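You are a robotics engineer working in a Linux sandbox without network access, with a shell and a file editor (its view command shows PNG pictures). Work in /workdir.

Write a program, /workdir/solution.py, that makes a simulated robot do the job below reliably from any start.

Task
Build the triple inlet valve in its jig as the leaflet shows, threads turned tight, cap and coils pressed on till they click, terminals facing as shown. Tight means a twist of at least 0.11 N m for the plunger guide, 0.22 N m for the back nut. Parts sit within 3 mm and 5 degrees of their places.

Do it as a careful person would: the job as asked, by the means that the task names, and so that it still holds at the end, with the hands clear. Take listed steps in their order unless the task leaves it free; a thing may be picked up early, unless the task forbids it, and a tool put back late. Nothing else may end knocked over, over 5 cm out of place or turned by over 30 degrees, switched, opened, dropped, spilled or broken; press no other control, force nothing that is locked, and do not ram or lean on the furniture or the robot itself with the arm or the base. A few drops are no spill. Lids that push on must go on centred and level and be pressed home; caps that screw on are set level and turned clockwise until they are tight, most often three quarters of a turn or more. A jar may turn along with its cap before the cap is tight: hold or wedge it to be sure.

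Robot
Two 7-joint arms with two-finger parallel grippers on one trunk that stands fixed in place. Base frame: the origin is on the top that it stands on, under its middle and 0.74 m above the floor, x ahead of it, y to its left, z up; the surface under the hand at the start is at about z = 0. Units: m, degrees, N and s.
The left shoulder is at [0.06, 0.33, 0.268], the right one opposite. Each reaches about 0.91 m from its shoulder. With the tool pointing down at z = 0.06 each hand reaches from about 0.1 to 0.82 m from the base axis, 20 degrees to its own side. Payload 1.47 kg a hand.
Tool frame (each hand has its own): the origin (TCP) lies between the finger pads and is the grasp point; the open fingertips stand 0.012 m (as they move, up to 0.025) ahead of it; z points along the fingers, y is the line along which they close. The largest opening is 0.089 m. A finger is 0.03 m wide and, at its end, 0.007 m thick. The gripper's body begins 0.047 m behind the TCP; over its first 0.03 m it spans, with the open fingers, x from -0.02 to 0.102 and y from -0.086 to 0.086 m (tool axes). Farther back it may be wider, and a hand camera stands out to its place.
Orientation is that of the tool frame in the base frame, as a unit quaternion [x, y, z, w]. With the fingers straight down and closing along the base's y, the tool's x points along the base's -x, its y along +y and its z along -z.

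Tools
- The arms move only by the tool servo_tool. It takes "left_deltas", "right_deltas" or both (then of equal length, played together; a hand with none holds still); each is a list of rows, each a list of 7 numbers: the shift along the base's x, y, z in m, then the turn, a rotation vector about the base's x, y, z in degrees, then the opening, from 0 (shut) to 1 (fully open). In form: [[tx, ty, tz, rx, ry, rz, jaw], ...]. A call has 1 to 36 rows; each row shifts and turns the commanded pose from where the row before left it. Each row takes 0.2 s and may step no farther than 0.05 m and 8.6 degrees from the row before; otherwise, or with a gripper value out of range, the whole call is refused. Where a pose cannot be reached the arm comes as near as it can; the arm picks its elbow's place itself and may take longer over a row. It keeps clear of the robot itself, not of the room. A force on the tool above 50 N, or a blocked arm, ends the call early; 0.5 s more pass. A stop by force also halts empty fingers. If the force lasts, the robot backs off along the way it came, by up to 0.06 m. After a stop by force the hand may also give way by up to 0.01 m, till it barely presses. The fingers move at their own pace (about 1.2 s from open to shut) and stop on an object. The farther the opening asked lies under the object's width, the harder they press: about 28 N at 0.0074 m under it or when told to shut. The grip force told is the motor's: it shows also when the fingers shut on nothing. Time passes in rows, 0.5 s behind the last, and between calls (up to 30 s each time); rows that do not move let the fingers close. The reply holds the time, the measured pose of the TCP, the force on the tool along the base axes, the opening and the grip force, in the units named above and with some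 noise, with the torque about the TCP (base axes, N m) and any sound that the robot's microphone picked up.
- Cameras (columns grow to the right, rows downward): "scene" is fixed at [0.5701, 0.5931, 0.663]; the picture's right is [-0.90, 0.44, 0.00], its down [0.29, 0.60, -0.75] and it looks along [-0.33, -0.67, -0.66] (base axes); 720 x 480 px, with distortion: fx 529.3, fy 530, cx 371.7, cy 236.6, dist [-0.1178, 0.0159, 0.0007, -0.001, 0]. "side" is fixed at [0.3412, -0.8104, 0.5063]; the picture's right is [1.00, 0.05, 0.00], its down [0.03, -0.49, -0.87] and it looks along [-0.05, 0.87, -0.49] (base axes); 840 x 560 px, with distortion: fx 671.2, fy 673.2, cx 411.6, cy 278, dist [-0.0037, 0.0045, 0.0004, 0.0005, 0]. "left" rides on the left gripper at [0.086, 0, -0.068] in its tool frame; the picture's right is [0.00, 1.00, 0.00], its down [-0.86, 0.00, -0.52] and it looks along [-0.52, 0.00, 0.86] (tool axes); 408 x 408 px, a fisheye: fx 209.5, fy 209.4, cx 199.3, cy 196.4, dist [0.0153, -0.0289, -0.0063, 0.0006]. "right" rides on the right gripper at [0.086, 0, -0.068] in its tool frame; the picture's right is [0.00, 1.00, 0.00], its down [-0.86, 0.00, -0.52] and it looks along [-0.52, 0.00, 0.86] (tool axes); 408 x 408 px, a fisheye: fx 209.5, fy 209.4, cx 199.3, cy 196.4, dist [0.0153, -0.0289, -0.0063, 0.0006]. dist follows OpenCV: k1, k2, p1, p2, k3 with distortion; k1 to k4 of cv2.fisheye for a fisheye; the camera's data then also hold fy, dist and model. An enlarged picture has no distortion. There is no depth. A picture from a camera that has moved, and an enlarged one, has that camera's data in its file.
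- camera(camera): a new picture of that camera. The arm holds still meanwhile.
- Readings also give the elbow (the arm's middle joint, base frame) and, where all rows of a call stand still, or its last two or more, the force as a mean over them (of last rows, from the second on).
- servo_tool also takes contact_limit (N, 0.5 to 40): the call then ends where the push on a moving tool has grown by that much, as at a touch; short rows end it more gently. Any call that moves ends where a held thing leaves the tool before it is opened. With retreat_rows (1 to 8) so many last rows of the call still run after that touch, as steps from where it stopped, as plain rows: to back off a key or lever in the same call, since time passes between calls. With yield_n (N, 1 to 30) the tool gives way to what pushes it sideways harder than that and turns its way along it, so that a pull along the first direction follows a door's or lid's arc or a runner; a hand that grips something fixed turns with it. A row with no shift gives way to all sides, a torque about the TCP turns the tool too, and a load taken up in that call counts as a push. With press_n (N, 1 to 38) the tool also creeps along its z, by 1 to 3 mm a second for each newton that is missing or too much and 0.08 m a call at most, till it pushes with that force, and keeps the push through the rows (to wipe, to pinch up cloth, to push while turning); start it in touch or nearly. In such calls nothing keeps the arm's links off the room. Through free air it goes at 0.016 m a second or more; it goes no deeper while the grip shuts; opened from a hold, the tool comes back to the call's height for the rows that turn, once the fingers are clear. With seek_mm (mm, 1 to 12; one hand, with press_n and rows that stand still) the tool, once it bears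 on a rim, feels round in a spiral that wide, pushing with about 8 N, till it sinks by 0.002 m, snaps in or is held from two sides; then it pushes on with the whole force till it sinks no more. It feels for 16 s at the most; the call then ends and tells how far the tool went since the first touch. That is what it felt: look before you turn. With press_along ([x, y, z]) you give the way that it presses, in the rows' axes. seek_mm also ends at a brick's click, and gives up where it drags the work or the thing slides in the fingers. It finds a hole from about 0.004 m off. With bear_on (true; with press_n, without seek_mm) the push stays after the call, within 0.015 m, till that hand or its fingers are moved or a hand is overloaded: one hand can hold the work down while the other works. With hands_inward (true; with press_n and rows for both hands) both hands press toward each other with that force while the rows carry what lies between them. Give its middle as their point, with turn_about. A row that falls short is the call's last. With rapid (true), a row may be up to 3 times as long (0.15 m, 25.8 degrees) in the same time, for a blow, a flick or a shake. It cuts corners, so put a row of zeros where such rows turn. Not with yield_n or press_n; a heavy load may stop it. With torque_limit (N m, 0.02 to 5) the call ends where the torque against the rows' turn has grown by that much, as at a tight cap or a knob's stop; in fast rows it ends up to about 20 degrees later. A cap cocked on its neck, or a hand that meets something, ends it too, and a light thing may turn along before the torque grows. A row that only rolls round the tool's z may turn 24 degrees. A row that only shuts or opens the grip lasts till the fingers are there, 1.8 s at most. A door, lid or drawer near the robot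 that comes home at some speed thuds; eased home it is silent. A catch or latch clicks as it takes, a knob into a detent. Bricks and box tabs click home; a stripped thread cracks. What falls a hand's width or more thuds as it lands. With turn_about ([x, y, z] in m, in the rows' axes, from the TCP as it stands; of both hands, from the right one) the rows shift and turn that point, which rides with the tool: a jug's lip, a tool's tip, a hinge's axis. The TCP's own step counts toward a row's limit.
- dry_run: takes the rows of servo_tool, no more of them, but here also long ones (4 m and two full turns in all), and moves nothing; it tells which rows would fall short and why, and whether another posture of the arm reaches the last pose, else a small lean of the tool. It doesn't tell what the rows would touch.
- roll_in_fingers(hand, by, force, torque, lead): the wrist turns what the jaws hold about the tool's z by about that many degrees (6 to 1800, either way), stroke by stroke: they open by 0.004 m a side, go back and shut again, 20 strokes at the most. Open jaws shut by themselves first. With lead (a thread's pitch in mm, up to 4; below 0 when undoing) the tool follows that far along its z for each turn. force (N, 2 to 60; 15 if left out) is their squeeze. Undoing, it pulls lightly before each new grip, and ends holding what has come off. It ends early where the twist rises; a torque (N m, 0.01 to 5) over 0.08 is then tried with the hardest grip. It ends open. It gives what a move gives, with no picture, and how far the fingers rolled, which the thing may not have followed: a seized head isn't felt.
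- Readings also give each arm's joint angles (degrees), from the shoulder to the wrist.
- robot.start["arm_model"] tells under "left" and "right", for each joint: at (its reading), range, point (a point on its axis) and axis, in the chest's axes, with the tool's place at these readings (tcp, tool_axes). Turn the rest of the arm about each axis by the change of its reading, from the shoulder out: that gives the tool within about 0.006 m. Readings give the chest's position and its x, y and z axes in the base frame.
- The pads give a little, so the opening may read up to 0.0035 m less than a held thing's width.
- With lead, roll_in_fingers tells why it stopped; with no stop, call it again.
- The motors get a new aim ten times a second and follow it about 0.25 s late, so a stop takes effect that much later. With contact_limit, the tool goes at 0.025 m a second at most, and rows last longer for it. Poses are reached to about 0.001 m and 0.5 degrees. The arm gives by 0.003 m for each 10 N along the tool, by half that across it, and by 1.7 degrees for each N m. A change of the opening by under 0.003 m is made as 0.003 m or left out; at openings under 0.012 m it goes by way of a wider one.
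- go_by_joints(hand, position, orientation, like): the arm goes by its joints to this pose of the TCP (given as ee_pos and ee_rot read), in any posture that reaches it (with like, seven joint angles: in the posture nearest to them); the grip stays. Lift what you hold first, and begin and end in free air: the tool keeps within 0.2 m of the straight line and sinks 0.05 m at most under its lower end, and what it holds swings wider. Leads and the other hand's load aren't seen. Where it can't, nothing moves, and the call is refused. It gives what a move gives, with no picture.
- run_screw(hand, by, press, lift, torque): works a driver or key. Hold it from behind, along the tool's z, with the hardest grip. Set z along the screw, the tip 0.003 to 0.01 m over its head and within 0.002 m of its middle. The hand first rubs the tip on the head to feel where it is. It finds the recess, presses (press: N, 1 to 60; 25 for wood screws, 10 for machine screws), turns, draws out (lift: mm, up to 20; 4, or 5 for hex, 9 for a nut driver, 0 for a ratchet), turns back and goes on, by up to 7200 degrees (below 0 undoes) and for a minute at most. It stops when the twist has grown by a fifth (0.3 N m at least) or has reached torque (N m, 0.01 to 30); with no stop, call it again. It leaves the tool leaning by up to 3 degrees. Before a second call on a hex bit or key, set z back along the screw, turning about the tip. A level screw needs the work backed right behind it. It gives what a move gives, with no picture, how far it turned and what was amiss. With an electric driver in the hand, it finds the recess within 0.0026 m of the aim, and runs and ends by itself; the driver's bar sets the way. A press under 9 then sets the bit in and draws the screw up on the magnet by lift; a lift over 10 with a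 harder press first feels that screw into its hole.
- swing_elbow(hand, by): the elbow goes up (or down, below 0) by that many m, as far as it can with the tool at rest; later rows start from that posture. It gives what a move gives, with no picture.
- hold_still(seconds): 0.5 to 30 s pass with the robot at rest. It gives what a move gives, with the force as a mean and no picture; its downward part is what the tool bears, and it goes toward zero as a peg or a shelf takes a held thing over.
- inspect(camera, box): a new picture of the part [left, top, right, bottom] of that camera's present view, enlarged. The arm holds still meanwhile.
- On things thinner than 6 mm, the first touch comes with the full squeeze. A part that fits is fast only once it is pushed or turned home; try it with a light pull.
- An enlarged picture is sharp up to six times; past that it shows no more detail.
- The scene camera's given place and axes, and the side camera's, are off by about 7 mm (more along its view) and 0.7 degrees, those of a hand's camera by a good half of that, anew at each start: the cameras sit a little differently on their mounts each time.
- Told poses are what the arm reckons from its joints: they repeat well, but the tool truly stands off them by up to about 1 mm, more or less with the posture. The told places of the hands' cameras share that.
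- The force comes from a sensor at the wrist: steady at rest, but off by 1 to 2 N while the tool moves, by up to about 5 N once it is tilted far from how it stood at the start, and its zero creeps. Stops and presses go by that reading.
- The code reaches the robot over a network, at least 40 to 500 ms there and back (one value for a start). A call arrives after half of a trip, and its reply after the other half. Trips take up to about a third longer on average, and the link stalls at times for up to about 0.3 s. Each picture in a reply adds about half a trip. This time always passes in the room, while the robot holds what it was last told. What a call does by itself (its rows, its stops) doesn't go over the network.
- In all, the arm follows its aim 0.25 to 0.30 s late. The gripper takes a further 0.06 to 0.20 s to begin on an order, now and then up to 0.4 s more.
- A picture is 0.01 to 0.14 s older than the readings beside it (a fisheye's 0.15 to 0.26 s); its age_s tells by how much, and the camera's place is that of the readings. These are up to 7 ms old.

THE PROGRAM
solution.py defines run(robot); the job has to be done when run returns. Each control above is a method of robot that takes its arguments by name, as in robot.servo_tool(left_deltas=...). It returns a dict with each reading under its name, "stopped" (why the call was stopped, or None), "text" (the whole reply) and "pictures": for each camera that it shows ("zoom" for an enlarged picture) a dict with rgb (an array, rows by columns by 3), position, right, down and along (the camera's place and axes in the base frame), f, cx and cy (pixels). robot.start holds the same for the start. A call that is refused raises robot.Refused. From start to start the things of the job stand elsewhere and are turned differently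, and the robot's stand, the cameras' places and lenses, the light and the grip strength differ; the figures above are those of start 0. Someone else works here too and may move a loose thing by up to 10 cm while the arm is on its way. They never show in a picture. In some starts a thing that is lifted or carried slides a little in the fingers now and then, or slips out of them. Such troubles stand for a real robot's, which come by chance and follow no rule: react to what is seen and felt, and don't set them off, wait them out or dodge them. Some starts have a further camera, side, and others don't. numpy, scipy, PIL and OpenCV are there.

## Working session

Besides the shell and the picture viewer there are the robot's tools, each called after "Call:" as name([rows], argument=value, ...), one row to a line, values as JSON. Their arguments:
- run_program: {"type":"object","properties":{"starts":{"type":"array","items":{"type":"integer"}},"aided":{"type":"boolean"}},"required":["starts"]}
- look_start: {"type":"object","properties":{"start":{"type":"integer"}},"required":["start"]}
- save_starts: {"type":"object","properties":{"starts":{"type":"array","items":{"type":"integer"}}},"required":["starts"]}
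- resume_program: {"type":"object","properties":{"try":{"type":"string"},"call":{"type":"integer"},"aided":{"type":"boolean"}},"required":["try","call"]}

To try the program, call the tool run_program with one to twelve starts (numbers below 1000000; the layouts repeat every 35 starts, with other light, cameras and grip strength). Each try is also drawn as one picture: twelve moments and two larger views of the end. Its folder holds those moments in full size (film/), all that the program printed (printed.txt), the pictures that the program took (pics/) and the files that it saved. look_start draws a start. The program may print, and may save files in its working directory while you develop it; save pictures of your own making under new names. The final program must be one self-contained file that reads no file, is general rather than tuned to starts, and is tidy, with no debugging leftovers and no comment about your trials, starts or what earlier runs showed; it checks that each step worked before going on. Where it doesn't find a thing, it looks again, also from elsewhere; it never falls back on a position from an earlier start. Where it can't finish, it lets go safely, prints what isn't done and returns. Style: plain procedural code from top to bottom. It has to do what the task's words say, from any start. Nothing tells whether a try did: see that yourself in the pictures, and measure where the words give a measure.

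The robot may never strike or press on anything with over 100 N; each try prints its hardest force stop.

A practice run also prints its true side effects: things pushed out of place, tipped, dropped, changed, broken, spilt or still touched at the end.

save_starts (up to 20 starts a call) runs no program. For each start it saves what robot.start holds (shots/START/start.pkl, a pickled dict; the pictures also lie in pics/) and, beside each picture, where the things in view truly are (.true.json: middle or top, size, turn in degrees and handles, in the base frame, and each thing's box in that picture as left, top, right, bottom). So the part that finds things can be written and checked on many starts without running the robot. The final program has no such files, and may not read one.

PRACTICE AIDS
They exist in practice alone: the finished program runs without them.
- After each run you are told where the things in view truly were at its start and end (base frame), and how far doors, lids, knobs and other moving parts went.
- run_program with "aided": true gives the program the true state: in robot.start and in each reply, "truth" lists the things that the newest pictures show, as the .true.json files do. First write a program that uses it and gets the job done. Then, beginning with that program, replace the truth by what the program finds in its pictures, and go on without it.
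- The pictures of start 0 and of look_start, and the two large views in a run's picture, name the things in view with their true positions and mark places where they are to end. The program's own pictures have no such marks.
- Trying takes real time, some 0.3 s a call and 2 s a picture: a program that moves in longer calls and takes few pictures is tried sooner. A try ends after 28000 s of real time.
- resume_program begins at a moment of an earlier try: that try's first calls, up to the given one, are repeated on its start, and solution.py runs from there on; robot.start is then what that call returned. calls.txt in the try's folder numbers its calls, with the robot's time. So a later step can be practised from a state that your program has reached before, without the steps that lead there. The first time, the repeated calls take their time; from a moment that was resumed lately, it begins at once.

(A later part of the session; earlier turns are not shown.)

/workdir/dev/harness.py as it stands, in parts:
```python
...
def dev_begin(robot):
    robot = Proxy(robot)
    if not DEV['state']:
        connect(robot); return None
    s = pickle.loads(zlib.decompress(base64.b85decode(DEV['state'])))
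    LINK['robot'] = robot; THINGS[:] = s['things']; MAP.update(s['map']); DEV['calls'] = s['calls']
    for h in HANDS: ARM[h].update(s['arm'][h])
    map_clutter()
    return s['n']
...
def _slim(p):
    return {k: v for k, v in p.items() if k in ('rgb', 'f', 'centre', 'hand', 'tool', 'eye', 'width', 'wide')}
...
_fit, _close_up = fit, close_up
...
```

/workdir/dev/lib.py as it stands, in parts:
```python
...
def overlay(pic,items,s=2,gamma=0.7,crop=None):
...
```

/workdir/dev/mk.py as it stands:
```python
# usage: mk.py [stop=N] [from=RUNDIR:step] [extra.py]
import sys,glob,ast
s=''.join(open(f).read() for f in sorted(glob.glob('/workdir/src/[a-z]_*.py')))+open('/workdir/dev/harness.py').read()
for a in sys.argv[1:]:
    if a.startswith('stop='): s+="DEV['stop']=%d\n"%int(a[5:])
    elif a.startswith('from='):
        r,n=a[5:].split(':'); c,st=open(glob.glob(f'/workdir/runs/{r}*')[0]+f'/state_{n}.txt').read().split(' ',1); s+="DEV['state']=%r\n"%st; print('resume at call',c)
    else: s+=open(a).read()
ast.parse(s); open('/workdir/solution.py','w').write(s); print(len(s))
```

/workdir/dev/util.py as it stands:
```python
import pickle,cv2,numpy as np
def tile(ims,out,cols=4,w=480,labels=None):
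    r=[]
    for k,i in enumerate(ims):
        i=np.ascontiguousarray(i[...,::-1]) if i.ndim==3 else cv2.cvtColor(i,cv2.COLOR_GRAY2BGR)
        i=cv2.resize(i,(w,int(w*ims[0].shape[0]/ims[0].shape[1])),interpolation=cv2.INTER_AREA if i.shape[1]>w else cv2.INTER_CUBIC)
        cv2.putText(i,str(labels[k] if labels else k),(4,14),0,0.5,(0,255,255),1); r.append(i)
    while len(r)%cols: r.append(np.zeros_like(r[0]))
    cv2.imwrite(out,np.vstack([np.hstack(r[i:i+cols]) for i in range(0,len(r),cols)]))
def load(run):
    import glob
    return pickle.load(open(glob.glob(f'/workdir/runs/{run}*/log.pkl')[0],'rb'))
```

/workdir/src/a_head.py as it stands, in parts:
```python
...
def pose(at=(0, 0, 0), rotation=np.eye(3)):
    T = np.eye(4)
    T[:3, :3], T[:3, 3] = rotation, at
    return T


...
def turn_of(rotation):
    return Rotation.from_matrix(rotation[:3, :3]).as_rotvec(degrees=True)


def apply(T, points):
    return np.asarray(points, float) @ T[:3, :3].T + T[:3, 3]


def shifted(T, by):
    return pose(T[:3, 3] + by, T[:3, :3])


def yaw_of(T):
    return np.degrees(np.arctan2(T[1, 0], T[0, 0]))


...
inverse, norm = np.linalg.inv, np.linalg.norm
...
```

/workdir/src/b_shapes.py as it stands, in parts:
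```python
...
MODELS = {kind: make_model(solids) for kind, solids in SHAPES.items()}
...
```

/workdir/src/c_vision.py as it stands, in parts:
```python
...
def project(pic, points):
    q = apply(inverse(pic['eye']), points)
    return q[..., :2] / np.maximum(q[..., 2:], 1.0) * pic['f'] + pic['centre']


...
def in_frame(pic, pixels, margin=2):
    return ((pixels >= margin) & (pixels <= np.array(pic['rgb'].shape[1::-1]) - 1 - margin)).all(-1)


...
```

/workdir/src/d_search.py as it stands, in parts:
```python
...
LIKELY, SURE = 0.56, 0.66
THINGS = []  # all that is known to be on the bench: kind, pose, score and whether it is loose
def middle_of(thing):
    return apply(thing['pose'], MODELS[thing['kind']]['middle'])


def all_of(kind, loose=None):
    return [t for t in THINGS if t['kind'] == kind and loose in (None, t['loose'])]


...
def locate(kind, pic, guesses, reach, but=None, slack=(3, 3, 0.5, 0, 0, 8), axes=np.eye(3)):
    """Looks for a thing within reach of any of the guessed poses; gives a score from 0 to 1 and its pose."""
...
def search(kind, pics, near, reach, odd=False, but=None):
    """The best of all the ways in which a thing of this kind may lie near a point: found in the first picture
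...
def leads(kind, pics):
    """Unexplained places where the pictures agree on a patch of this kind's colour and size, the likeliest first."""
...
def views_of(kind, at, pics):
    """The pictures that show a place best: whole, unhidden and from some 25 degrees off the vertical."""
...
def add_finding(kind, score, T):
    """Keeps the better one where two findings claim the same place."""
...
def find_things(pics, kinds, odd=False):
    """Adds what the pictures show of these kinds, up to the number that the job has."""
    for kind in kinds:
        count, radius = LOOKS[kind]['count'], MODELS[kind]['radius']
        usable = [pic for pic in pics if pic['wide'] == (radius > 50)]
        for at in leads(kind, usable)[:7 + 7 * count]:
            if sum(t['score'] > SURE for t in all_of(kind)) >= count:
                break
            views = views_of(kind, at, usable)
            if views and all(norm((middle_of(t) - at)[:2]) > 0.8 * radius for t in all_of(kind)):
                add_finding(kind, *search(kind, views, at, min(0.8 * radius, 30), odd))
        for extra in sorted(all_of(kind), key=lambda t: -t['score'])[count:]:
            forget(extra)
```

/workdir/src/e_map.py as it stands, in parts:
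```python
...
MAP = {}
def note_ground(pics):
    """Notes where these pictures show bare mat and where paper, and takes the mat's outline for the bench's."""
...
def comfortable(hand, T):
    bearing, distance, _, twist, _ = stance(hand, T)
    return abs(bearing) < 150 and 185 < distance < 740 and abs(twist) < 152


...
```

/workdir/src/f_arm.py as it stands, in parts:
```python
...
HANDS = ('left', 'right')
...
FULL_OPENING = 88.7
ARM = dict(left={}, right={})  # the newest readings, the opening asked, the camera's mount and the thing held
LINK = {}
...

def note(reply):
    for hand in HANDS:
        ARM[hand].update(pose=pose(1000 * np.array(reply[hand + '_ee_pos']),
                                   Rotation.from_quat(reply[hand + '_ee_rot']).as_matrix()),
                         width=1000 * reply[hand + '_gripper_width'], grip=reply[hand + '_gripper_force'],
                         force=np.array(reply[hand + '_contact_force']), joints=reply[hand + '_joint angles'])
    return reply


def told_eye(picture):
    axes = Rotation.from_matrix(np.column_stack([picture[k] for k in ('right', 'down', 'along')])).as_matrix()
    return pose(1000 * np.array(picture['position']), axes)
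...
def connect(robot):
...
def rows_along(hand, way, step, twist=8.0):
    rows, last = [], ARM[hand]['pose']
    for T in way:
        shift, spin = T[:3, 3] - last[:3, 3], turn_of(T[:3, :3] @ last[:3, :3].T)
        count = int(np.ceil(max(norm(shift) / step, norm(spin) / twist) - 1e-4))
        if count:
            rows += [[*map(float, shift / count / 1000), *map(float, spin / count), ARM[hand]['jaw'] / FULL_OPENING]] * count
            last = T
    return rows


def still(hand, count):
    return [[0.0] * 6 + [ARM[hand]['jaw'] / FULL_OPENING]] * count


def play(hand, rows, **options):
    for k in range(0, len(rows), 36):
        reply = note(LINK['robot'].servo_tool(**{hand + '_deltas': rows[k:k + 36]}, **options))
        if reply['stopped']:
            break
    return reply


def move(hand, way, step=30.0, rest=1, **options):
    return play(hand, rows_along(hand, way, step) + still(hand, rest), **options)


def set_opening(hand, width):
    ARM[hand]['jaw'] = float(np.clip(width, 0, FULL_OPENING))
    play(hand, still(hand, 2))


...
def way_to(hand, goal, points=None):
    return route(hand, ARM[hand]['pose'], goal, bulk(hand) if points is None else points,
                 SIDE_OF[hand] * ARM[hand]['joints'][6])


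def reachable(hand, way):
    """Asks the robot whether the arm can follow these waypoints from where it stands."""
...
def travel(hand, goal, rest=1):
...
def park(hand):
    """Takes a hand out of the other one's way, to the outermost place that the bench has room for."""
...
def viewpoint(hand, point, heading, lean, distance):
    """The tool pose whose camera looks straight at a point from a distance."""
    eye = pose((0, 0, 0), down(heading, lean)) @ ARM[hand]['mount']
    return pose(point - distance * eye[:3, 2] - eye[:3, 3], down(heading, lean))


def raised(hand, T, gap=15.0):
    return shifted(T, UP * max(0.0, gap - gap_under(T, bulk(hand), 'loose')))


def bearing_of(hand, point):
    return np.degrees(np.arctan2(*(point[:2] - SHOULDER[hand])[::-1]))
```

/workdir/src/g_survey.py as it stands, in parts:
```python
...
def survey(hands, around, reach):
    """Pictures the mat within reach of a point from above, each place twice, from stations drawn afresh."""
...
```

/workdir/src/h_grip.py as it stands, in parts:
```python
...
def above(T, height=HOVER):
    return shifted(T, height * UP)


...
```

View /workdir/start0/pics/000_scene.png

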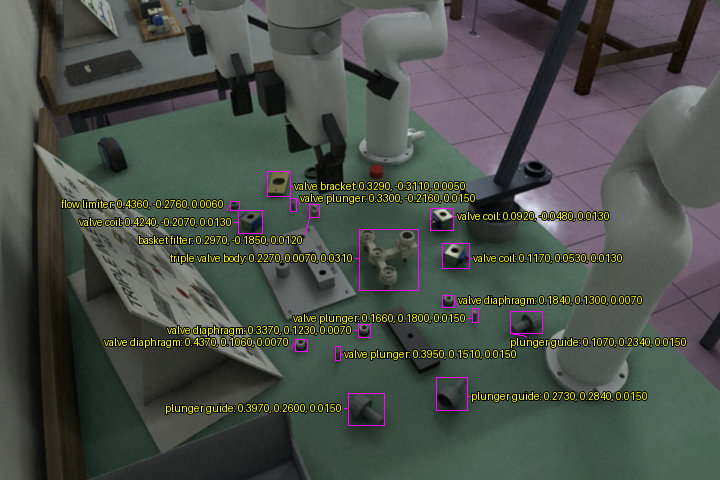

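```bash
cd /workdir; cat dev/lib.py dev/test_find.py dev/truth.py; ls runs/015_start0 runs/014_start0 | head -80; tail -60 runs/015_start0/log.txt | cut -c1-260
```

```text
import sys,glob,pickle,time; sys.path.insert(0,'/workdir/dev')
from util import tile,load
for _f in sorted(glob.glob('/workdir/src/[a-z]_*.py')): exec(compile(open(_f).read(),_f,'exec'))
def topic(z,c=None):
    A=np.column_stack([z['right'],z['down'],z['along']]).astype(float); u,_,vt=np.linalg.svd(A); E=pose(np.array(z['position'])*1000,u@vt)
    if c is not None: E=E@pose(c[:3]*1000,turn(*np.degrees(c[3:])))
    return dict(rgb=z['rgb'],eye=E,f=z['f'],centre=np.array([z['cx'],z['cy']]))
def overlay(pic,items,s=2,gamma=0.7,crop=None):
    im=cv2.resize((255*(pic['rgb']/255.)**gamma).astype(np.uint8),None,fx=s,fy=s,interpolation=cv2.INTER_CUBIC); allp=[]
    for it in items:
        model,T=it[:2]; model=MODELS[model] if isinstance(model,str) else model
        _,px,_=seen_edges(model,T,pic,it[2] if len(it)>2 else ()); allp.append(px)
        for p in px:
            if abs(p).max()<5000: cv2.circle(im,tuple(np.int32(np.round(((p+.5)*s-.5)*8))),6,(255,0,255),-1,cv2.LINE_AA,3)
    if crop and allp:
        p=np.vstack(allp)*s; c=(p.min(0)+p.max(0))/2; h=int((p.max(0)-p.min(0)).max()/2*crop)+4
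        im=cv2.getRectSubPix(im,(2*h,2*h),tuple(map(float,c)))
    return im
exec(open('/workdir/dev/lib.py').read())
from truth import truth
NAMES={'triple valve body':'body','valve diaphragm':'diaphragm','valve plunger':'plunger','valve bracket':'bracket','flow limiter':'limiter','basket filter':'filter','plunger guide':'guide','valve coil':'coil','back nut':'nut'}
def report(s):
    tr=[(NAMES.get(t['name'],t['name']),np.array(t['centre'])*1000) for t in truth(s)]; used=set(); out=[]
    for t in THINGS:
        if t['kind'] in ('mast','column'): continue
        m=middle_of(t); d=[(norm(m[:2]-c[:2]),k) for k,(n,c) in enumerate(tr) if n==t['kind']]
        if d and min(d)[0]<15: used.add(min(d)[1]); out.append('%s %.2f/%.0f%s'%(t['kind'][:4],t['score'],min(d)[0],'' if t['pose'][2,2]>.9 else '(up%.1f)'%t['pose'][2,2]))
        else: out.append('?%s %.2f@%d,%d%s'%(t['kind'][:4],t['score'],m[0],m[1],'' if t['pose'][2,2]>.9 else '(up%.1f)'%t['pose'][2,2]))
    print(s,' '.join(out)); print('   MISSED',[(n,c.round().tolist()) for k,(n,c) in enumerate(tr) if k not in used])
if __name__=='__main__':
  for run in sys.argv[1:]:
    s=int(run.split('start')[1]); D=pickle.load(open(f'/workdir/runs/{run}/survey.pkl','rb')); THINGS[:]=D['things']; pics=D['pics']
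    ts=[]; forget(all_of('jig')[0]); MAP.clear(); MAP['robot']=np.zeros((1,3)); note_ground(pics)
    for k in LOOKS:
        t0=time.time(); find_things(pics,[k]); ts.append('%s %.0f'%(k[:4],time.time()-t0))
    print(len(pics),ts); report(s)
    map_clutter(); cv2.imwrite(f'/workdir/runs/{run}/map.png',cv2.applyColorMap(np.uint8(np.minimum(MAP['tight'],300)**.6*8.3)[::-1,::-1],cv2.COLORMAP_TURBO))
    pickle.dump(THINGS,open(f'/workdir/runs/{run}/things.pkl','wb'))
import json,glob
def truth(s):
    th={}
    for f in glob.glob(f'/workdir/shots/{s%35}/pics/*.true.json'):
        for t in json.load(open(f))['things']:
            th[(t['name'],tuple(t['centre']))]=t
    return list(th.values())
runs/014_start0:
calls.txt
cu_0144.pkl
cu_0147.pkl
cu_0150.pkl
cu_0153.pkl
cu_0156.pkl
cu_0159.pkl
cu_0162.pkl
cu_0165.pkl
cu_0168.pkl
cu_0174.pkl
cu_0177.pkl
cu_0180.pkl
cu_0183.pkl
cu_0186.pkl
cu_0189.pkl
cu_0192.pkl
cu_0195.pkl
cu_0198.pkl
cu_0206.pkl
cu_0211.pkl
cu_0214.pkl
cu_0215.pkl
cu_0223.pkl
cu_0225.pkl
cu_0230.pkl
cu_0235.pkl
cu_0238.pkl
cu_0239.pkl
cu_0247.pkl
cu_0249.pkl
film
film.png
fits.pkl
log.txt
map.png
pics
printed.txt
solution.py
state_0.txt
state_1.txt
state_2.txt
survey.pkl

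runs/015_start0:
calls.txt
cu_0271.pkl
cu_0276.pkl
cu_0279.pkl
cu_0280.pkl
cu_0291.pkl
cu_0293.pkl
cu_0300.pkl
cu_0305.pkl
cu_0308.pkl
cu_0309.pkl
cu_0317.pkl
cu_0319.pkl
cu_0324.pkl
cu_0329.pkl
cu_0332.pkl
cu_0333.pkl
cu_0341.pkl
cu_0343.pkl
cu_0363.pkl
cu_0368.pkl
cu_0371.pkl
cu_0382.pkl
cu_0387.pkl
cu_0390.pkl
cu_0391.pkl
cu_0401.pkl
cu_0403.pkl
film
film.png
fits.pkl
log.txt
pics
printed.txt
345 dry_run left left hand would fall short: row 25, 26, 27, 28, 29, 30 (row 25: the arm would meet the other arm; short by 0.006 m and 0.0 degrees; no clear posture reaches the last pose
346 dry_run left left hand would fall short: row 25, 26, 27, 28, 29, 30 (row 25: the arm would meet the other arm; short by 0.02 m and 1.0 degrees; no clear posture reaches the last pose 
347 dry_run left left hand would fall short: row 26, 27, 28, 29, 30 (row 26: the arm would meet the other arm; short by 0.019 m and 1.0 degrees; no clear posture reaches the last pose fro
348 dry_run left left hand would fall short: row 25, 26, 27, 28, 29, 30 (row 25: the arm would meet the other arm; short by 0.015 m and 1.0 degrees; no clear posture reaches the last pose
349 dry_run left left hand would fall short: row 25, 26, 27, 28, 29, 30 (row 25: the arm would meet the other arm; short by 0.008 m and 0.0 degrees; no clear posture reaches the last pose
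350 dry_run left left hand would fall short: row 25, 26, 27, 28, 29, 30 (row 25: the arm would meet the other arm; short by 0.006 m and 0.0 degrees; no clear posture reaches the last pose
351 dry_run left left hand would fall short: row 25, 26, 27, 28, 29, 30 (row 25: the arm would meet the other arm; short by 0.005 m and 0.0 degrees; no clear posture reaches the last pose
352 dry_run left left hand would fall short: row 26, 27, 28, 29, 30 (row 26: the arm would meet the other arm; short by 0.021 m and 0.0 degrees; no clear posture reaches the last pose fro
353 dry_run left left hand would fall short: row 22, 23, 24, 25, 26, 27, 28, 29, 30 (row 22: the arm would meet the other arm; short by 0.019 m and 1.0 degrees; no clear posture reaches t
354 dry_run left left hand would fall short: row 25, 26, 27, 28, 29, 30 (row 25: the arm would meet the other arm; short by 0.004 m and 0.0 degrees; no clear posture reaches the last pose
355 dry_run left left hand would fall short: row 26, 27, 28 (row 26: the arm would meet the other arm; short by 0.005 m and 0.0 degrees; no clear posture reaches the last pose from here; 
356 dry_run left left hand would fall short: row 26, 27, 28, 29, 30 (row 26: the arm would meet the other arm; short by 0.013 m and 1.0 degrees; no clear posture reaches the last pose fro
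357 dry_run left left hand would fall short: row 25, 26, 27, 28, 29, 30 (row 25: the arm would meet the other arm; short by 0.015 m and 1.0 degrees; no clear posture reaches the last pose
358 dry_run left every row is in reach
359 dry_run left every row is in reach
360 t626 servo l 2  [258.3 528.3 331. ] F [0.4, 0.5, 0.1] T [-0.09, 0.07, -0.02] w55.7 g0 j7 -60 
361 t634 servo l 36  [381.5  93.1 180.3] F [0.6, 0.3, 0.2] T [-0.08, 0.11, -0.01] w55.7 g0 j7 15 
362 t640 servo l 25  [ 135.3 -245.8   85.7] F [0.6, 0.5, 0.5] T [-0.07, 0.07, -0.01] w55.7 g0 j7 58 
   fit 363 cap share 0.64 moved [ 0.77  0.95 -0.98] [0. 0. 0.] [ 126.2 -250.7    0.6]
364 t642 servo l 2  [ 135.3 -245.8   85.7] F [0.6, 0.5, 0.5] T [-0.06, 0.08, -0.01] w44.8 g0 j7 58 
365 t643 servo l 3  [ 137.2 -244.6   55.3] F [0.7, 0.6, 0.5] T [-0.07, 0.08, 0.0] w44.8 g0 j7 56 
366 t645 servo l 7 {'contact_limit': 5} [ 136.5 -244.6   28.9] F [0.8, 0.6, 0.4] T [-0.08, 0.1, -0.01] w44.8 g0 j7 54 
367 t648 servo l 2  [ 136.3 -244.6   29.3] F [0.6, 0.8, 0.7] T [-0.06, 0.09, -0.02] w30.4 g28 j7 54 
   fit 368 cap share 0.55 moved [ 1.48 -0.11 -0.85] [-0.  0.  0.] [ 125.6 -250.9    1.2]
369 t650 servo l 4  [ 135.7 -244.8   84.8] F [1.0, 0.6, 0.3] T [-0.07, 0.14, -0.03] w30.4 g28 j7 58 
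370 t654 servo l 18  [230.9  -8.6  57.9] F [0.8, 0.6, 0.4] T [-0.07, 0.1, -0.05] w30.4 g27 j7 40 
   fit 371 cap share 0.53 moved [0.33 0.01 0.51] [-0.   2.6  0. ] [223.  -17.5  29.3]
372 t655 servo l 2  [230.3  -7.7  43.1] F [0.7, 0.5, 0.5] T [-0.05, 0.08, -0.03] w30.4 g28 j7 39 
373 t657 servo l 6 {'contact_limit': 3} [230.2  -8.9  29.2] F [0.6, 0.7, 1.3] T [-0.04, 0.11, -0.04] w30.4 g27 j7 36 stopped in row 6 (left hand): the force on the tool changed by as much as was asked; the commanded pose now lies on the row's line, as far alon
374 t659 servo l 2  [230.2  -8.9  29.1] F [0.7, 0.6, 0.6] T [-0.06, 0.09, -0.03] w36.5 g0 j7 36 
375 t660 servo l 4  [230.1  -8.1  84.5] F [0.7, 0.5, 0.1] T [-0.07, 0.1, -0.04] w36.5 g0 j7 44 
376 t667 servo l 30  [258.7 526.9 330.5] F [0.5, 0.7, 0.3] T [-0.12, 0.1, -0.02] w36.5 g0 j7 -50 
377 dry_run right every row is in reach
378 dry_run right every row is in reach
379 t670 servo r 2  [ 257.6 -527.7  330.6] F [0.2, 0.0, 0.4] T [0.01, 0.04, 0.01] w55.7 g0 j7 -51 
380 t678 servo r 36  [223.8 -15.7  85.5] F [-0.4, -0.2, 0.8] T [0.04, -0.04, 0.02] w55.7 g0 j7 -29 
381 t679 servo r 3  [224.  -15.8  85.7] F [-0.1, -0.2, 0.8] T [0.05, -0.01, 0.02] w55.7 g0 j7 -29 
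   fit 382 cap share 0.56 moved [ 0.58 -0.24 -1.15] [-0. -0.  0.] [222.  -17.5   1.1]
383 t681 servo r 2  [224.  -15.8  85.6] F [-0.1, -0.5, 0.5] T [0.08, 0.0, 0.02] w44.8 g0 j7 -29 
384 t682 servo r 2  [221.9 -17.6  56.9] F [-0.1, -0.2, 0.2] T [0.04, -0.01, 0.02] w44.8 g0 j7 -29 
385 t684 servo r 7 {'contact_limit': 5} [221.8 -17.6  31.2] F [0.0, -0.3, 0.4] T [0.04, 0.01, 0.02] w44.8 g0 j7 -30 
386 t686 servo r 2  [221.8 -17.6  31.3] F [0.1, 0.3, 1.1] T [0.0, 0.05, 0.01] w30.8 g28 j7 -30 
   fit 387 cap share 0.73 moved [0.59 0.38 0.  ] [ 0.  0. -0.] [221.9 -16.9   1.1]
388 t688 servo r 4  [222.  -18.1  86.8] F [-0.3, -0.3, 0.4] T [0.06, -0.04, 0.01] w30.8 g28 j7 -28 
389 t692 servo r 15  [408.1 -49.5 135.2] F [-0.3, 0.0, 0.3] T [0.0, -0.05, 0.02] w30.8 g27 j7 -47 
   fit 390 cap share 0.70 moved [-0.29  0.03  0.03] [-0.  -0.9 -0. ] [407.6 -49.2 105. ]
   fit 391 body share 0.47 moved [-0.1  -0.07  0.  ] [-0.  -0.  -0.3] [353.6 -49.6   8. ]
392 t695 servo r 4  [407.6 -49.5 111.6] F [-0.2, -0.1, 0.4] T [0.02, -0.02, 0.01] w30.8 g28 j7 -50 
393 t696 servo r 4  [408.4 -49.7 102.7] F [0.0, -0.1, 0.4] T [0.02, 0.01, 0.01] w30.8 g27 j7 -51 
394 t698 servo r 6 {'contact_limit': 4} [408.6 -49.   99.7] F [1.0, -0.1, 0.7] T [0.04, 0.02, 0.0] w30.8 g28 j7 -52 stopped in row 4 (right hand): the force on the tool changed by as much as was asked; the commanded pose now lies on the row's line, as far alon
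395 t700 servo r 3 {'press_n': 10, 'seek_mm': 3} [409.3 -49.1  95.8] F [0.8, 0.0, 1.1] T [0.02, 0.06, 0.01] w30.8 g27 j7 -53 the right tool went since the first touch: [-0.0002, -0.0004, -0.0008] heard: snap stopped in row 3 (right hand): it sank and bears aga
396 t703 servo r 12 {'press_n': 25} [411.2 -47.4  93.3] F [-6.7, -3.8, 24.5] T [-0.07, 0.24, -0.03] w30.4 g28 j7 -53 
397 t705 servo r 2  [411.1 -47.5  93.4] F [-0.5, 0.0, 0.4] T [0.01, -0.08, 0.02] w36.5 g0 j7 -53 
398 t706 servo r 4  [409.4 -49.2 137.1] F [-0.2, 0.0, 0.5] T [-0.01, -0.02, 0.02] w36.5 g0 j7 -47 
399 t708 servo r 2  [409.5 -49.3 137. ] F [-0.3, -0.1, 0.3] T [0.02, -0.04, 0.02] w70.5 g0 j7 -47 
400 t710 servo r 4  [409.9 -49.5 153.3] F [-0.1, -0.1, 0.6] T [0.02, -0.01, 0.01] w70.5 g0 j7 -45 
   fit 401 cap share 0.71 moved [ 1.96  0.97 -3.9 ] [-0.  0. -0.] [410.2 -47.4  66.9]
402 t713 servo r 10  [398.5 -81.3 145.1] F [-0.1, 0.0, 0.7] T [-0.04, 0.03, 0.02] w70.5 g0 j7 -83 
   fit 403 cap share 0.85 moved [ 2.27  0.94 -2.95] [ 0.  0. -0.] [409.7 -48.5  66.7]
=== step 6 ('diaphragm', (0, -50.0)) call 403 cpu 6
```

```bash
cd /workdir; grep survey runs/014_start0/log.txt | cut -c1-1500; cat > dev/q.py <<'E'
exec(open('/workdir/dev/lib.py').read())
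D=pickle.load(open('/workdir/runs/014_start0/survey.pkl','rb')); THINGS[:]=D['things']; pics=D['pics']
MAP['robot']=np.zeros((1,3)); note_ground(pics)
at=np.array([117,53,13.])
us=[p for p in pics if not p['wide']]
print(leads('coil',us)[:8].round())
v=[p for p in us if in_frame(p,project(p,at),8)]
print(len(v), len(views_of('coil',at,us)))
ims=[]
for p in v:
    s,T=search('coil',[p],at,20); print(round(s,2),T[:3,3].round(),p['eye'][:3,3].round())
    ims.append(overlay(p,[('coil',T)],1))
tile(ims,'dev/a.png',4,400)
E
python3 dev/q.py
```

```text
survey 95 [('jig', 0.75, [376.0, -51.0]), ('body', 0.71, [226.0, 8.0]), ('stand', 0.76, [279.0, 169.0]), ('bracket', 0.78, [329.0, -311.0]), ('coil', 0.66, [91.0, -48.0]), ('coil', 0.7, [424.0, -207.0]), ('cap', 0.8, [125.0, -252.0]), ('limiter', 0.7, [435.0, -277.0]), ('nut', 0.82, [249.0, -314.0]), ('guide', 0.67, [272.0, 283.0]), ('guide', 0.7, [396.0, 259.0]), ('guide', 0.67, [106.0, 233.0]), ('filter', 0.79, [296.0, -185.0]), ('diaphragm', 0.79, [184.0, 129.0]), ('diaphragm', 0.77, [336.0, 122.0]), ('diaphragm', 0.78, [436.0, 105.0]), ('plunger', 0.68, [166.0, 179.0]), ('plunger', 0.6, [393.0, 150.0]), ('plunger', 0.66, [330.0, -216.0])]
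[[ 126.   36.   16.]
 [ 650. -560.   16.]
 [ 686. -556.   16.]
 [ 652. -620.   16.]]
7 3
0.52 [120.  47.   0.] [279. -19. 399.]
0.68 [120.  47.   0.] [279. -19. 399.]
0.71 [119.  48.   0.] [405. 303. 398.]
0.53 [119.  48.   0.] [193.  34. 398.]
0.61 [120.  48.  -0.] [193.  34. 398.]
0.67 [120.  48.   0.] [ 290. -112.  391.]
0.64 [119.  47.   0.] [ 328. -154.  391.]
```

View /workdir/dev/a.png

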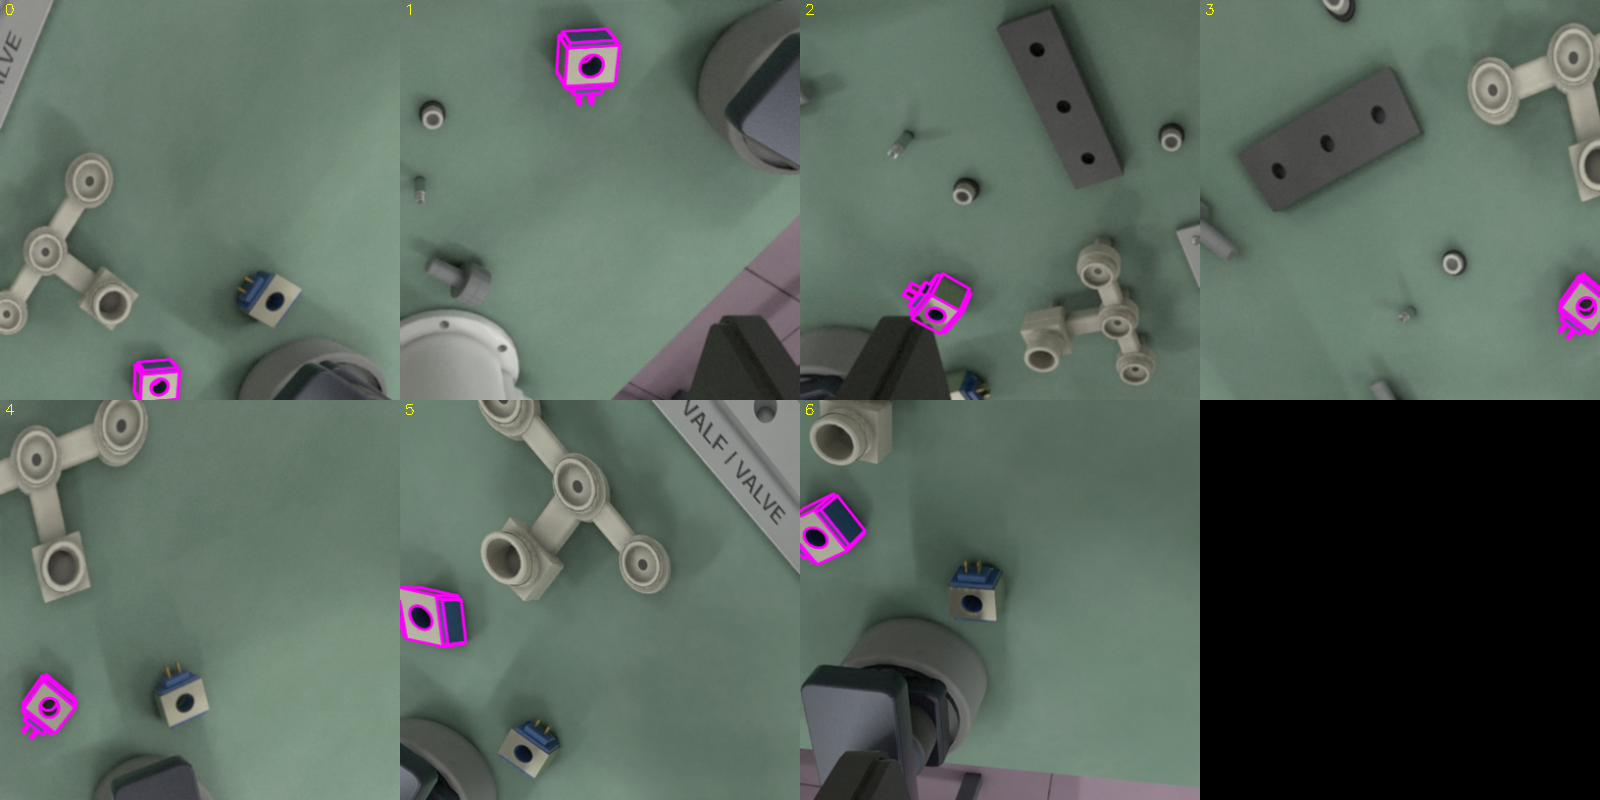

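```bash
cd /workdir; cat > dev/q.py <<'E'
exec(open('/workdir/dev/lib.py').read())
D=pickle.load(open('/workdir/runs/014_start0/survey.pkl','rb')); THINGS[:]=[t for t in D['things'] if t['kind'] in ('mast','column','jig','body','stand','bracket')]; pics=D['pics']
MAP['robot']=np.zeros((1,3)); note_ground(pics)
us=[p for p in pics if not p['wide']]
L=leads('coil',us)[:8]
print(L.round(),MODELS['coil']['radius'])
for at in L[:5]:
    v=views_of('coil',at,us)
    print(at,[ (p['eye'][:3,3].round().tolist()) for p in v])
    if v:
        s,T=search('coil',v,at,21); print('  ',round(s,2),T[:3,3].round(),yaw_of(T), [round(locate('coil',p,[T],4)[0],2) for p in v])
E
python3 dev/q.py
```

```text
[[  96.  -48.   16.]
 [ 428. -214.   16.]
 [ 126.   36.   16.]
 [ 650. -560.   16.]
 [ 686. -556.   16.]
 [ 652. -620.   16.]] 27.540707628788542
[ 96. -48.  16.] [[279.0, -19.0, 399.0], [290.0, -112.0, 391.0], [193.0, 34.0, 398.0]]
   0.66 [ 84. -48.   0.] -176.3865841013282 [np.float64(0.67), np.float64(0.69), np.float64(0.62)]
[ 428. -214.   16.] [[290.0, -112.0, 391.0], [643.0, -224.0, 390.0], [444.0, -71.0, 391.0]]
   0.7 [ 420. -202.    0.] 121.13803653285518 [np.float64(0.72), np.float64(0.7), np.float64(0.69)]
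[126.  36.  16.] [[279.0, -19.0, 399.0], [279.0, -19.0, 399.0], [290.0, -112.0, 391.0]]
   0.55 [120.  47.   0.] 120.85897091452806 [np.float64(0.48), np.float64(0.57), np.float64(0.6)]
[ 650. -560.   16.] [[451.0, -417.0, 391.0], [397.0, -668.0, 391.0], [643.0, -224.0, 390.0]]
   0.33 [ 626. -557.    0.] -156.70105802728204 [np.float64(0.34), np.float64(0.39), np.float64(0.25)]
[ 686. -556.   16.] [[451.0, -417.0, 391.0], [397.0, -668.0, 391.0], [643.0, -224.0, 390.0]]
   0.27 [ 668. -582.   -0.] 172.15650584808648 [np.float64(0.31), np.float64(0.24), np.float64(0.26)]
```

```bash
cd /workdir; grep -n -B4 -A3 "roll_" runs/015_start0/log.txt | cut -c1-620; cat runs/015_start0/printed.txt | cut -c1-400
```

```text
33-281 t428 servo l 4  [407.2 -50.5 107.1] F [0.1, 0.0, 0.1] T [0.0, 0.05, -0.01] w36.9 g23 j7 27 
34-282 t429 servo l 4  [407.7 -51.3  98.2] F [0.2, 0.0, 0.1] T [-0.01, 0.06, -0.01] w36.9 g23 j7 27 
35-283 t431 servo l 8 {'contact_limit': 4} [409.2 -51.6  94.8] F [1.0, 0.0, 0.7] T [0.01, 0.0, -0.02] w36.9 g23 j7 28 stopped in row 4 (left hand): the force on the tool changed by as much as was asked; the commanded pose now lies on the row's line, as far along as the tool got
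36-284 t438 servo l 3 {'press_n': 10, 'seek_mm': 3} [412.4 -52.5  86. ] F [1.2, -0.6, 0.4] T [-0.04, -0.06, 0.02] w36.5 g27 j7 27 the left tool went since the first touch: [0.0024, -0.0012, 0.0002] stopped in row 3 (left hand): it sank and bears again, or is held from two sides; the commanded pose is now the measured one
37:285 t483 roll_ l 0 {'hand': 'left', 'by': 720, 'force': 25, 'torque': 0.3, 'lead': 2} [411.4 -49.   83.3] F [0.3, 0.1, 0.0] T [-0.02, 0.07, -0.01] w54.3 g0 j7 -150 fingers rolled: 720.0 strokes: 5
38:286 t521 roll_ l 0 {'hand': 'left', 'by': 720, 'force': 25, 'torque': 0.3, 'lead': 2} [410.9 -51.   82.8] F [0.2, -0.2, 0.1] T [0.01, 0.06, -0.01] w54.7 g0 j7 -107 fingers rolled: 320.0 strokes: 4 stopped: the twist at the wrist rose to the torque asked for
39-287 t523 servo l 2  [410.9 -51.   82.8] F [0.2, -0.2, 0.1] T [0.01, 0.06, -0.01] w42.8 g0 j7 -107 
40-288 t524 servo l 4  [411.3 -50.6 138.8] F [0.3, 0.0, 0.1] T [-0.02, 0.07, -0.02] w42.8 g0 j7 -111 
41-289 t526 servo l 2  [411.1 -50.9 138.6] F [0.2, 0.1, 0.1] T [-0.03, 0.05, -0.02] w69.5 g0 j7 -111 
nut left touch True 61.2 [1.  0.  0.7]
  seek 52.4
  roll 49.8 time: 482.7
left_ee_pos: [0.4114, -0.049, 0.0833]
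left_ee_rot: [0.384, 0.923, 0.0, -0.011]
left_contact_force: [0.3, 0.1, 0.0]
left_mean force: [0.26, -0.21, 0.02]
left_torque: [-0.02, 0.07, -0.01]
left_gripper_width: 0.0543
left_gripper_force: 0.0
left_joint angles: [-8.8, 39.9, 63.3, 112.7, -42.6,
  roll 49.3 time: 521.0
left_ee_pos: [0.4109, -0.051, 0.0828]
left_ee_rot: [-0.045, 0.999, 0.006, -0.009]
left_contact_force: [0.2, -0.2, 0.1]
left_mean force: [0.35, 0.08, 0.17]
left_torque: [0.01, 0.06, -0.01]
left_gripper_width: 0.0547
left_gripper_force: 0.0
left_joint angles: [2.1, 30.7, 49.4, 113.7, -29.6
limiter right touch False 57.4 [0.6 0.  0.5]
filter right touch False 55.8 [ 1.  -1.   0.4]
cap right touch True 61.5 [ 1.  -0.1  0.7]
  seek 57.6
  press 55.1
```

```bash
cd /workdir; cat > dev/x1.py <<'E'
def run(robot):
    connect(robot)
    hand='left'
    move('right',[above(ARM['right']['pose'],60)]); park('right')
    cmd=ARM[hand]['pose'].copy()
    def go(d,n,rest,**o):
        rows=[[*(np.array(d)/n/1000).tolist(),0,0,0,1.0]]*n+still(hand,rest)
        cmd[:3,3]+=d
        play(hand,rows,**o)
        print(d,n,rest,o or '',(ARM[hand]['pose'][:3,3]-cmd[:3,3]).round(2),turn_of(ARM[hand]['pose']@inverse(cmd)).round(2))
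    go([0,-80,-150],8,0)
    for k in range(3): go([0,0,0],1,2)
    for k in range(4): go([0,0,-3],1,0)
    for k in range(3): go([0,0,-3],3,3)
    go([0,0,0],1,12)
    for d in ([.5,0,0],[.5,0,0],[-.5,0,0],[-.5,0,0],[-1,0,0],[0,.5,0],[0,.5,0],[0,-1,0],[0,-1,0]): go(d,1,1)
    for k in range(3): go([0,0,-3],2,0,contact_limit=4)
    go([0,0,30],2,1)
    for k in range(3): go([0,0,-10],3,1)
E
python3 dev/mk.py dev/x1.py
```

```text
69618
```

Call:
run_program(starts=[0], aided=true)

```text
start 0: the program ran to its end; ended at 47 s after 30 calls; force stops 0; side effects: none; picture: runs/016_start0/film.png
truly, at the start (base frame, m): triple valve body middle [0.227, 0.007, 0.031], turned 85.0 degrees; valve diaphragm middle [0.184, 0.13, 0.007], turned 35.0 degrees; valve plunger middle [0.166, 0.18, 0.015], turned 13.0 degrees; valve diaphragm middle [0.337, 0.123, 0.007], turned 153.0 degrees; valve plunger middle [0.395, 0.151, 0.015], turned 31.0 degrees; valve diaphragm middle [0.437, 0.106, 0.007], turned 100.0 degrees; valve plunger middle [0.33, -0.216, 0.015], turned -111.0 degrees; valve bracket middle [0.329, -0.311, 0.005], turned 62.0 degrees; flow limiter middle [0.436, -0.276, 0.006], turned -42.0 degrees; basket filter middle [0.297, -0.185, 0.012], turned -65.0 degrees; plunger guide middle [0.273, 0.284, 0.015], turned -157.0 degrees; valve coil middle [0.424, -0.207, 0.013], turned 31.0 degrees; plunger guide middle [0.107, 0.234, 0.015], turned -2.0 degrees; valve coil middle [0.117, 0.053, 0.013], turned -148.0 degrees; plunger guide middle [0.397, 0.26, 0.015], turned 114.0 degrees; valve coil middle [0.092, -0.048, 0.013], turned 93.0 degrees
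truly, at the end (base frame, m): triple valve body middle [0.227, 0.007, 0.031], turned 85.0 degrees; valve diaphragm middle [0.184, 0.13, 0.007], turned 35.0 degrees; valve plunger middle [0.166, 0.18, 0.015], turned 13.0 degrees; valve diaphragm middle [0.337, 0.123, 0.007], turned 153.0 degrees; valve plunger middle [0.395, 0.151, 0.015], turned 31.0 degrees; valve diaphragm middle [0.437, 0.106, 0.007], turned 100.0 degrees; valve plunger middle [0.33, -0.216, 0.015], turned -111.0 degrees; valve bracket middle [0.329, -0.311, 0.005], turned 62.0 degrees; flow limiter middle [0.436, -0.276, 0.006], turned -42.0 degrees; basket filter middle [0.297, -0.185, 0.012], turned -65.0 degrees; plunger guide middle [0.273, 0.284, 0.015], turned -157.0 degrees; valve coil middle [0.424, -0.207, 0.013], turned 31.0 degrees; plunger guide middle [0.107, 0.234, 0.015], turned -2.0 degrees; valve coil middle [0.117, 0.053, 0.013], turned -148.0 degrees; plunger guide middle [0.397, 0.26, 0.015], turned 114.0 degrees; valve coil middle [0.092, -0.048, 0.013], turned 93.0 degrees
[0, -80, -150] 8 0  [-0.6 -0.1 -0.7] [0.11 0.11 0.  ]
[0, 0, 0] 1 2  [-0.4  0.3 -0.3] [0. 0. 0.]
[0, 0, 0] 1 2  [-0.4  0.3 -0.3] [0. 0. 0.]
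[0, 0, 0] 1 2  [-0.5  0.3 -0.4] [0. 0. 0.]
[0, 0, -3] 1 0  [-0.4  0.3 -0.9] [0. 0. 0.]
[0, 0, -3] 1 0  [-0.2 -0.2 -1. ] [0. 0. 0.]
[0, 0, -3] 1 0  [-0.2 -0.1  0. ] [0. 0. 0.]
[0, 0, -3] 1 0  [-0.3  0.1 -0.3] [0. 0. 0.]
[0, 0, -3] 3 3  [-0.2 -0.1 -0.5] [0. 0. 0.]
[0, 0, -3] 3 3  [ 0.1 -0.3 -1.1] [0. 0. 0.]
[0, 0, -3] 3 3  [ 0.  -0.3 -0.4] [0. 0. 0.]
[0, 0, 0] 1 12  [ 0.  -0.3 -0.4] [0. 0. 0.]
[0.5, 0, 0] 1 1  [-0.5 -0.3 -0.4] [0. 0. 0.]
[0.5, 0, 0] 1 1  [ 0.3  0.  -0.2] [0. 0. 0.]
[-0.5, 0, 0] 1 1  [-0.1  0.5 -0.4] [0. 0. 0.]
[-0.5, 0, 0] 1 1  [ 0.4  0.5 -0.5] [0. 0. 0.]
[-1, 0, 0] 1 1  [-0.1  0.1 -0.4] [0. 0. 0.]
[0, 0.5, 0] 1 1  [ 0.  -0.4 -0.4] [0. 0. 0.]
[0, 0.5, 0] 1 1  [-0.5  0.3 -0.6] [0. 0. 0.]
[0, -1, 0] 1 1  [ 0.  -0.1 -0.6] [0. 0. 0.]
[0, -1, 0] 1 1  [-0.6 -0.1 -0.6] [0. 0. 0.]
[0, 0, -3] 2 0 {'contact_limit': 4} [-0.6  0.   0.4] [0. 0. 0.]
[0, 0, -3] 2 0 {'contact_limit': 4} [-0.3 -0.1 -0.1] [0. 0. 0.]
[0, 0, -3] 2 0 {'contact_limit': 4} [-0.1 -0.3 -0.2] [0. 0. 0.]
[0, 0, 30] 2 1  [ 0.  -0.1 -0.5] [0. 0. 0.]
[0, 0, -10] 3 1  [-0.7  0.1 -0.3] [0. 0. 0.]
[0, 0, -10] 3 1  [-0.2 -0.2 -0.4] [0. 0. 0.]
[0, 0, -10] 3 1  [-0.2 -0.6  0. ] [0. 0. 0.]
```

```bash
cd /workdir; python3 - <<'E'
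import re
p='src/f_arm.py'; s=open(p).read()
s=s.replace('''                         force=np.array(reply[hand + '_contact_force']), joints=reply[hand + '_joint angles'])
    return reply
''','''                         force=np.array(reply[hand + '_contact_force']), joints=reply[hand + '_joint angles'])
        measured, aim = ARM[hand]['pose'], ARM[hand].get('aim', pose())
        miss = measured[:3, 3] - aim[:3, 3]
        ARM[hand]['aim'] = shifted(measured, -0.7 * miss * (norm(miss) < 1.6 and not reply['stopped']))
    return reply
''')
s=s.replace('''def note(reply):
''','''def note(reply):
    """Keeps the readings. The aim is the commanded pose, drawn only part of the way to each measured one."""
''')
s=s.replace("rows, last = [], ARM[hand]['pose']","rows, last = [], ARM[hand]['aim']")
s=s.replace('''        reply = note(LINK['robot'].servo_tool(**{hand + '_deltas': rows[k:k + 36]}, **options))
''','''        reply = LINK['robot'].servo_tool(**{hand + '_deltas': rows[k:k + 36]}, **options)
        ARM[hand]['aim'] = shifted(ARM[hand]['aim'], 1000 * np.sum(rows[k:k + 36], 0)[:3])
        note(reply)
''')
s=s.replace("not reply['stopped']))\n    return reply","not reply.get('stopped')))\n    return reply")
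open(p,'w').write(s)
p='src/d_search.py'; s=open(p).read()
s=s.replace('''                add_finding(kind, *search(kind, views, at, min(0.8 * radius, 30), odd))
''','''                score, T = search(kind, views, at, min(0.8 * radius, 30), odd)
                middle = apply(T, MODELS[kind]['middle'])
                if 0.45 < score < SURE and norm((middle - at)[:2]) > 6:
                    again = search(kind, views_of(kind, middle, usable) or views, middle, 6, odd)
                    score, T = max((score, T), again, key=lambda s: s[0])
                add_finding(kind, score, T)
''')
open(p,'w').write(s)
p='dev/harness.py'; s=open(p).read()
s=s.replace("    for h in HANDS: ARM[h].update(s['arm'][h])\n","    for h in HANDS: ARM[h].update(s['arm'][h]); ARM[h].setdefault('aim', ARM[h]['pose'])\n")
open(p,'w').write(s)
E
cat > dev/x1.py <<'E'
def run(robot):
    dev_begin(robot)
    hand='right'; park('left'); set_opening(hand,FULL_OPENING); out=[]
    for kind,near in (('nut',None),('cap',None),('coil',(424,-207)),('bracket',None),('filter',None),('limiter',None)):
        t=all_of(kind)[0] if near is None else min(all_of(kind),key=lambda t:norm(middle_of(t)[:2]-near))
        p=middle_of(t); n=0
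        for tw,lean in ((0,0),(70,20),(140,0),(-70,25),(-140,0),(0,35),(100,0),(-100,0)):
            spot=raised(hand,viewpoint(hand,p,bearing_of(hand,p)+tw,lean,150))
            if n<6 and comfortable(hand,spot) and reachable(hand,way_to(hand,spot)):
                travel(hand,spot,rest=3); n+=1
                out.append((kind,t['pose'],_slim(_close_up(hand,p,MODELS[kind]['radius']+6))))
        print(kind,n)
    pickle.dump(out,open('views.pkl','wb'))
E
python3 dev/mk.py from=014:2 dev/x1.py; python3 dev/test_find.py 014_start0
```

```text
resume at call 249
176210
95 ['jig 1', 'body 0', 'stan 0', 'brac 1', 'coil 3', 'cap 1', 'limi 1', 'nut 1', 'guid 1', 'filt 1', 'diap 1', 'plun 18']
0 body 0.71/1 ?stan 0.76@278,169 brac 0.78/0 coil 0.66/1 coil 0.70/1 ?cap 0.80@125,-251 limi 0.70/1 ?nut 0.82@249,-313 guid 0.67/1(up0.0) guid 0.70/1(up0.0) guid 0.67/1(up0.0) filt 0.79/1 diap 0.79/1 diap 0.77/1 diap 0.78/1 plun 0.68/1 plun 0.60/2 plun 0.66/0 ?jig 0.77@375,-50
   MISSED [('coil', [117.0, 53.0, 13.0])]
```

Call:
resume_program(try="014_start0", call=249, aided=true)

```text
start 0: the program ran to its end; ended at 553 s after 91 calls; force stops 0; side effects: none; picture: runs/017_start0/film.png
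truly, at the start (base frame, m): triple valve body middle [0.227, 0.007, 0.031], turned 85.0 degrees; valve diaphragm middle [0.184, 0.13, 0.007], turned 35.0 degrees; valve plunger middle [0.166, 0.18, 0.015], turned 13.0 degrees; valve diaphragm middle [0.337, 0.123, 0.007], turned 153.0 degrees; valve plunger middle [0.395, 0.151, 0.015], turned 31.0 degrees; valve diaphragm middle [0.437, 0.106, 0.007], turned 100.0 degrees; valve plunger middle [0.33, -0.216, 0.015], turned -111.0 degrees; valve bracket middle [0.329, -0.311, 0.005], turned 62.0 degrees; flow limiter middle [0.436, -0.276, 0.006], turned -42.0 degrees; basket filter middle [0.297, -0.185, 0.012], turned -65.0 degrees; plunger guide middle [0.273, 0.284, 0.015], turned -157.0 degrees; valve coil middle [0.424, -0.207, 0.013], turned 31.0 degrees; plunger guide middle [0.107, 0.234, 0.015], turned -2.0 degrees; valve coil middle [0.117, 0.053, 0.013], turned -148.0 degrees; plunger guide middle [0.397, 0.26, 0.015], turned 114.0 degrees; valve coil middle [0.092, -0.048, 0.013], turned 93.0 degrees
truly, at the end (base frame, m): triple valve body middle [0.382, -0.051, 0.039], turned -90.0 degrees; valve diaphragm middle [0.184, 0.13, 0.007], turned 35.0 degrees; valve plunger middle [0.166, 0.18, 0.015], turned 13.0 degrees; valve diaphragm middle [0.337, 0.123, 0.007], turned 153.0 degrees; valve plunger middle [0.395, 0.151, 0.015], turned 31.0 degrees; valve diaphragm middle [0.437, 0.106, 0.007], turned 100.0 degrees; valve plunger middle [0.33, -0.216, 0.015], turned -111.0 degrees; valve bracket middle [0.409, -0.051, 0.05], turned 90.0 degrees; flow limiter middle [0.436, -0.276, 0.006], turned -42.0 degrees; basket filter middle [0.297, -0.185, 0.012], turned -65.0 degrees; plunger guide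 middle [0.273, 0.284, 0.015], turned -157.0 degrees; valve coil middle [0.424, -0.207, 0.013], turned 31.0 degrees; plunger guide middle [0.107, 0.234, 0.015], turned -2.0 degrees; valve coil middle [0.117, 0.053, 0.013], turned -148.0 degrees; plunger guide middle [0.397, 0.26, 0.015], turned 114.0 degrees; valve coil middle [0.092, -0.048, 0.013], turned 93.0 degrees
nut 6
cap 0
coil 6
bracket 6
filter 6
limiter 6
```

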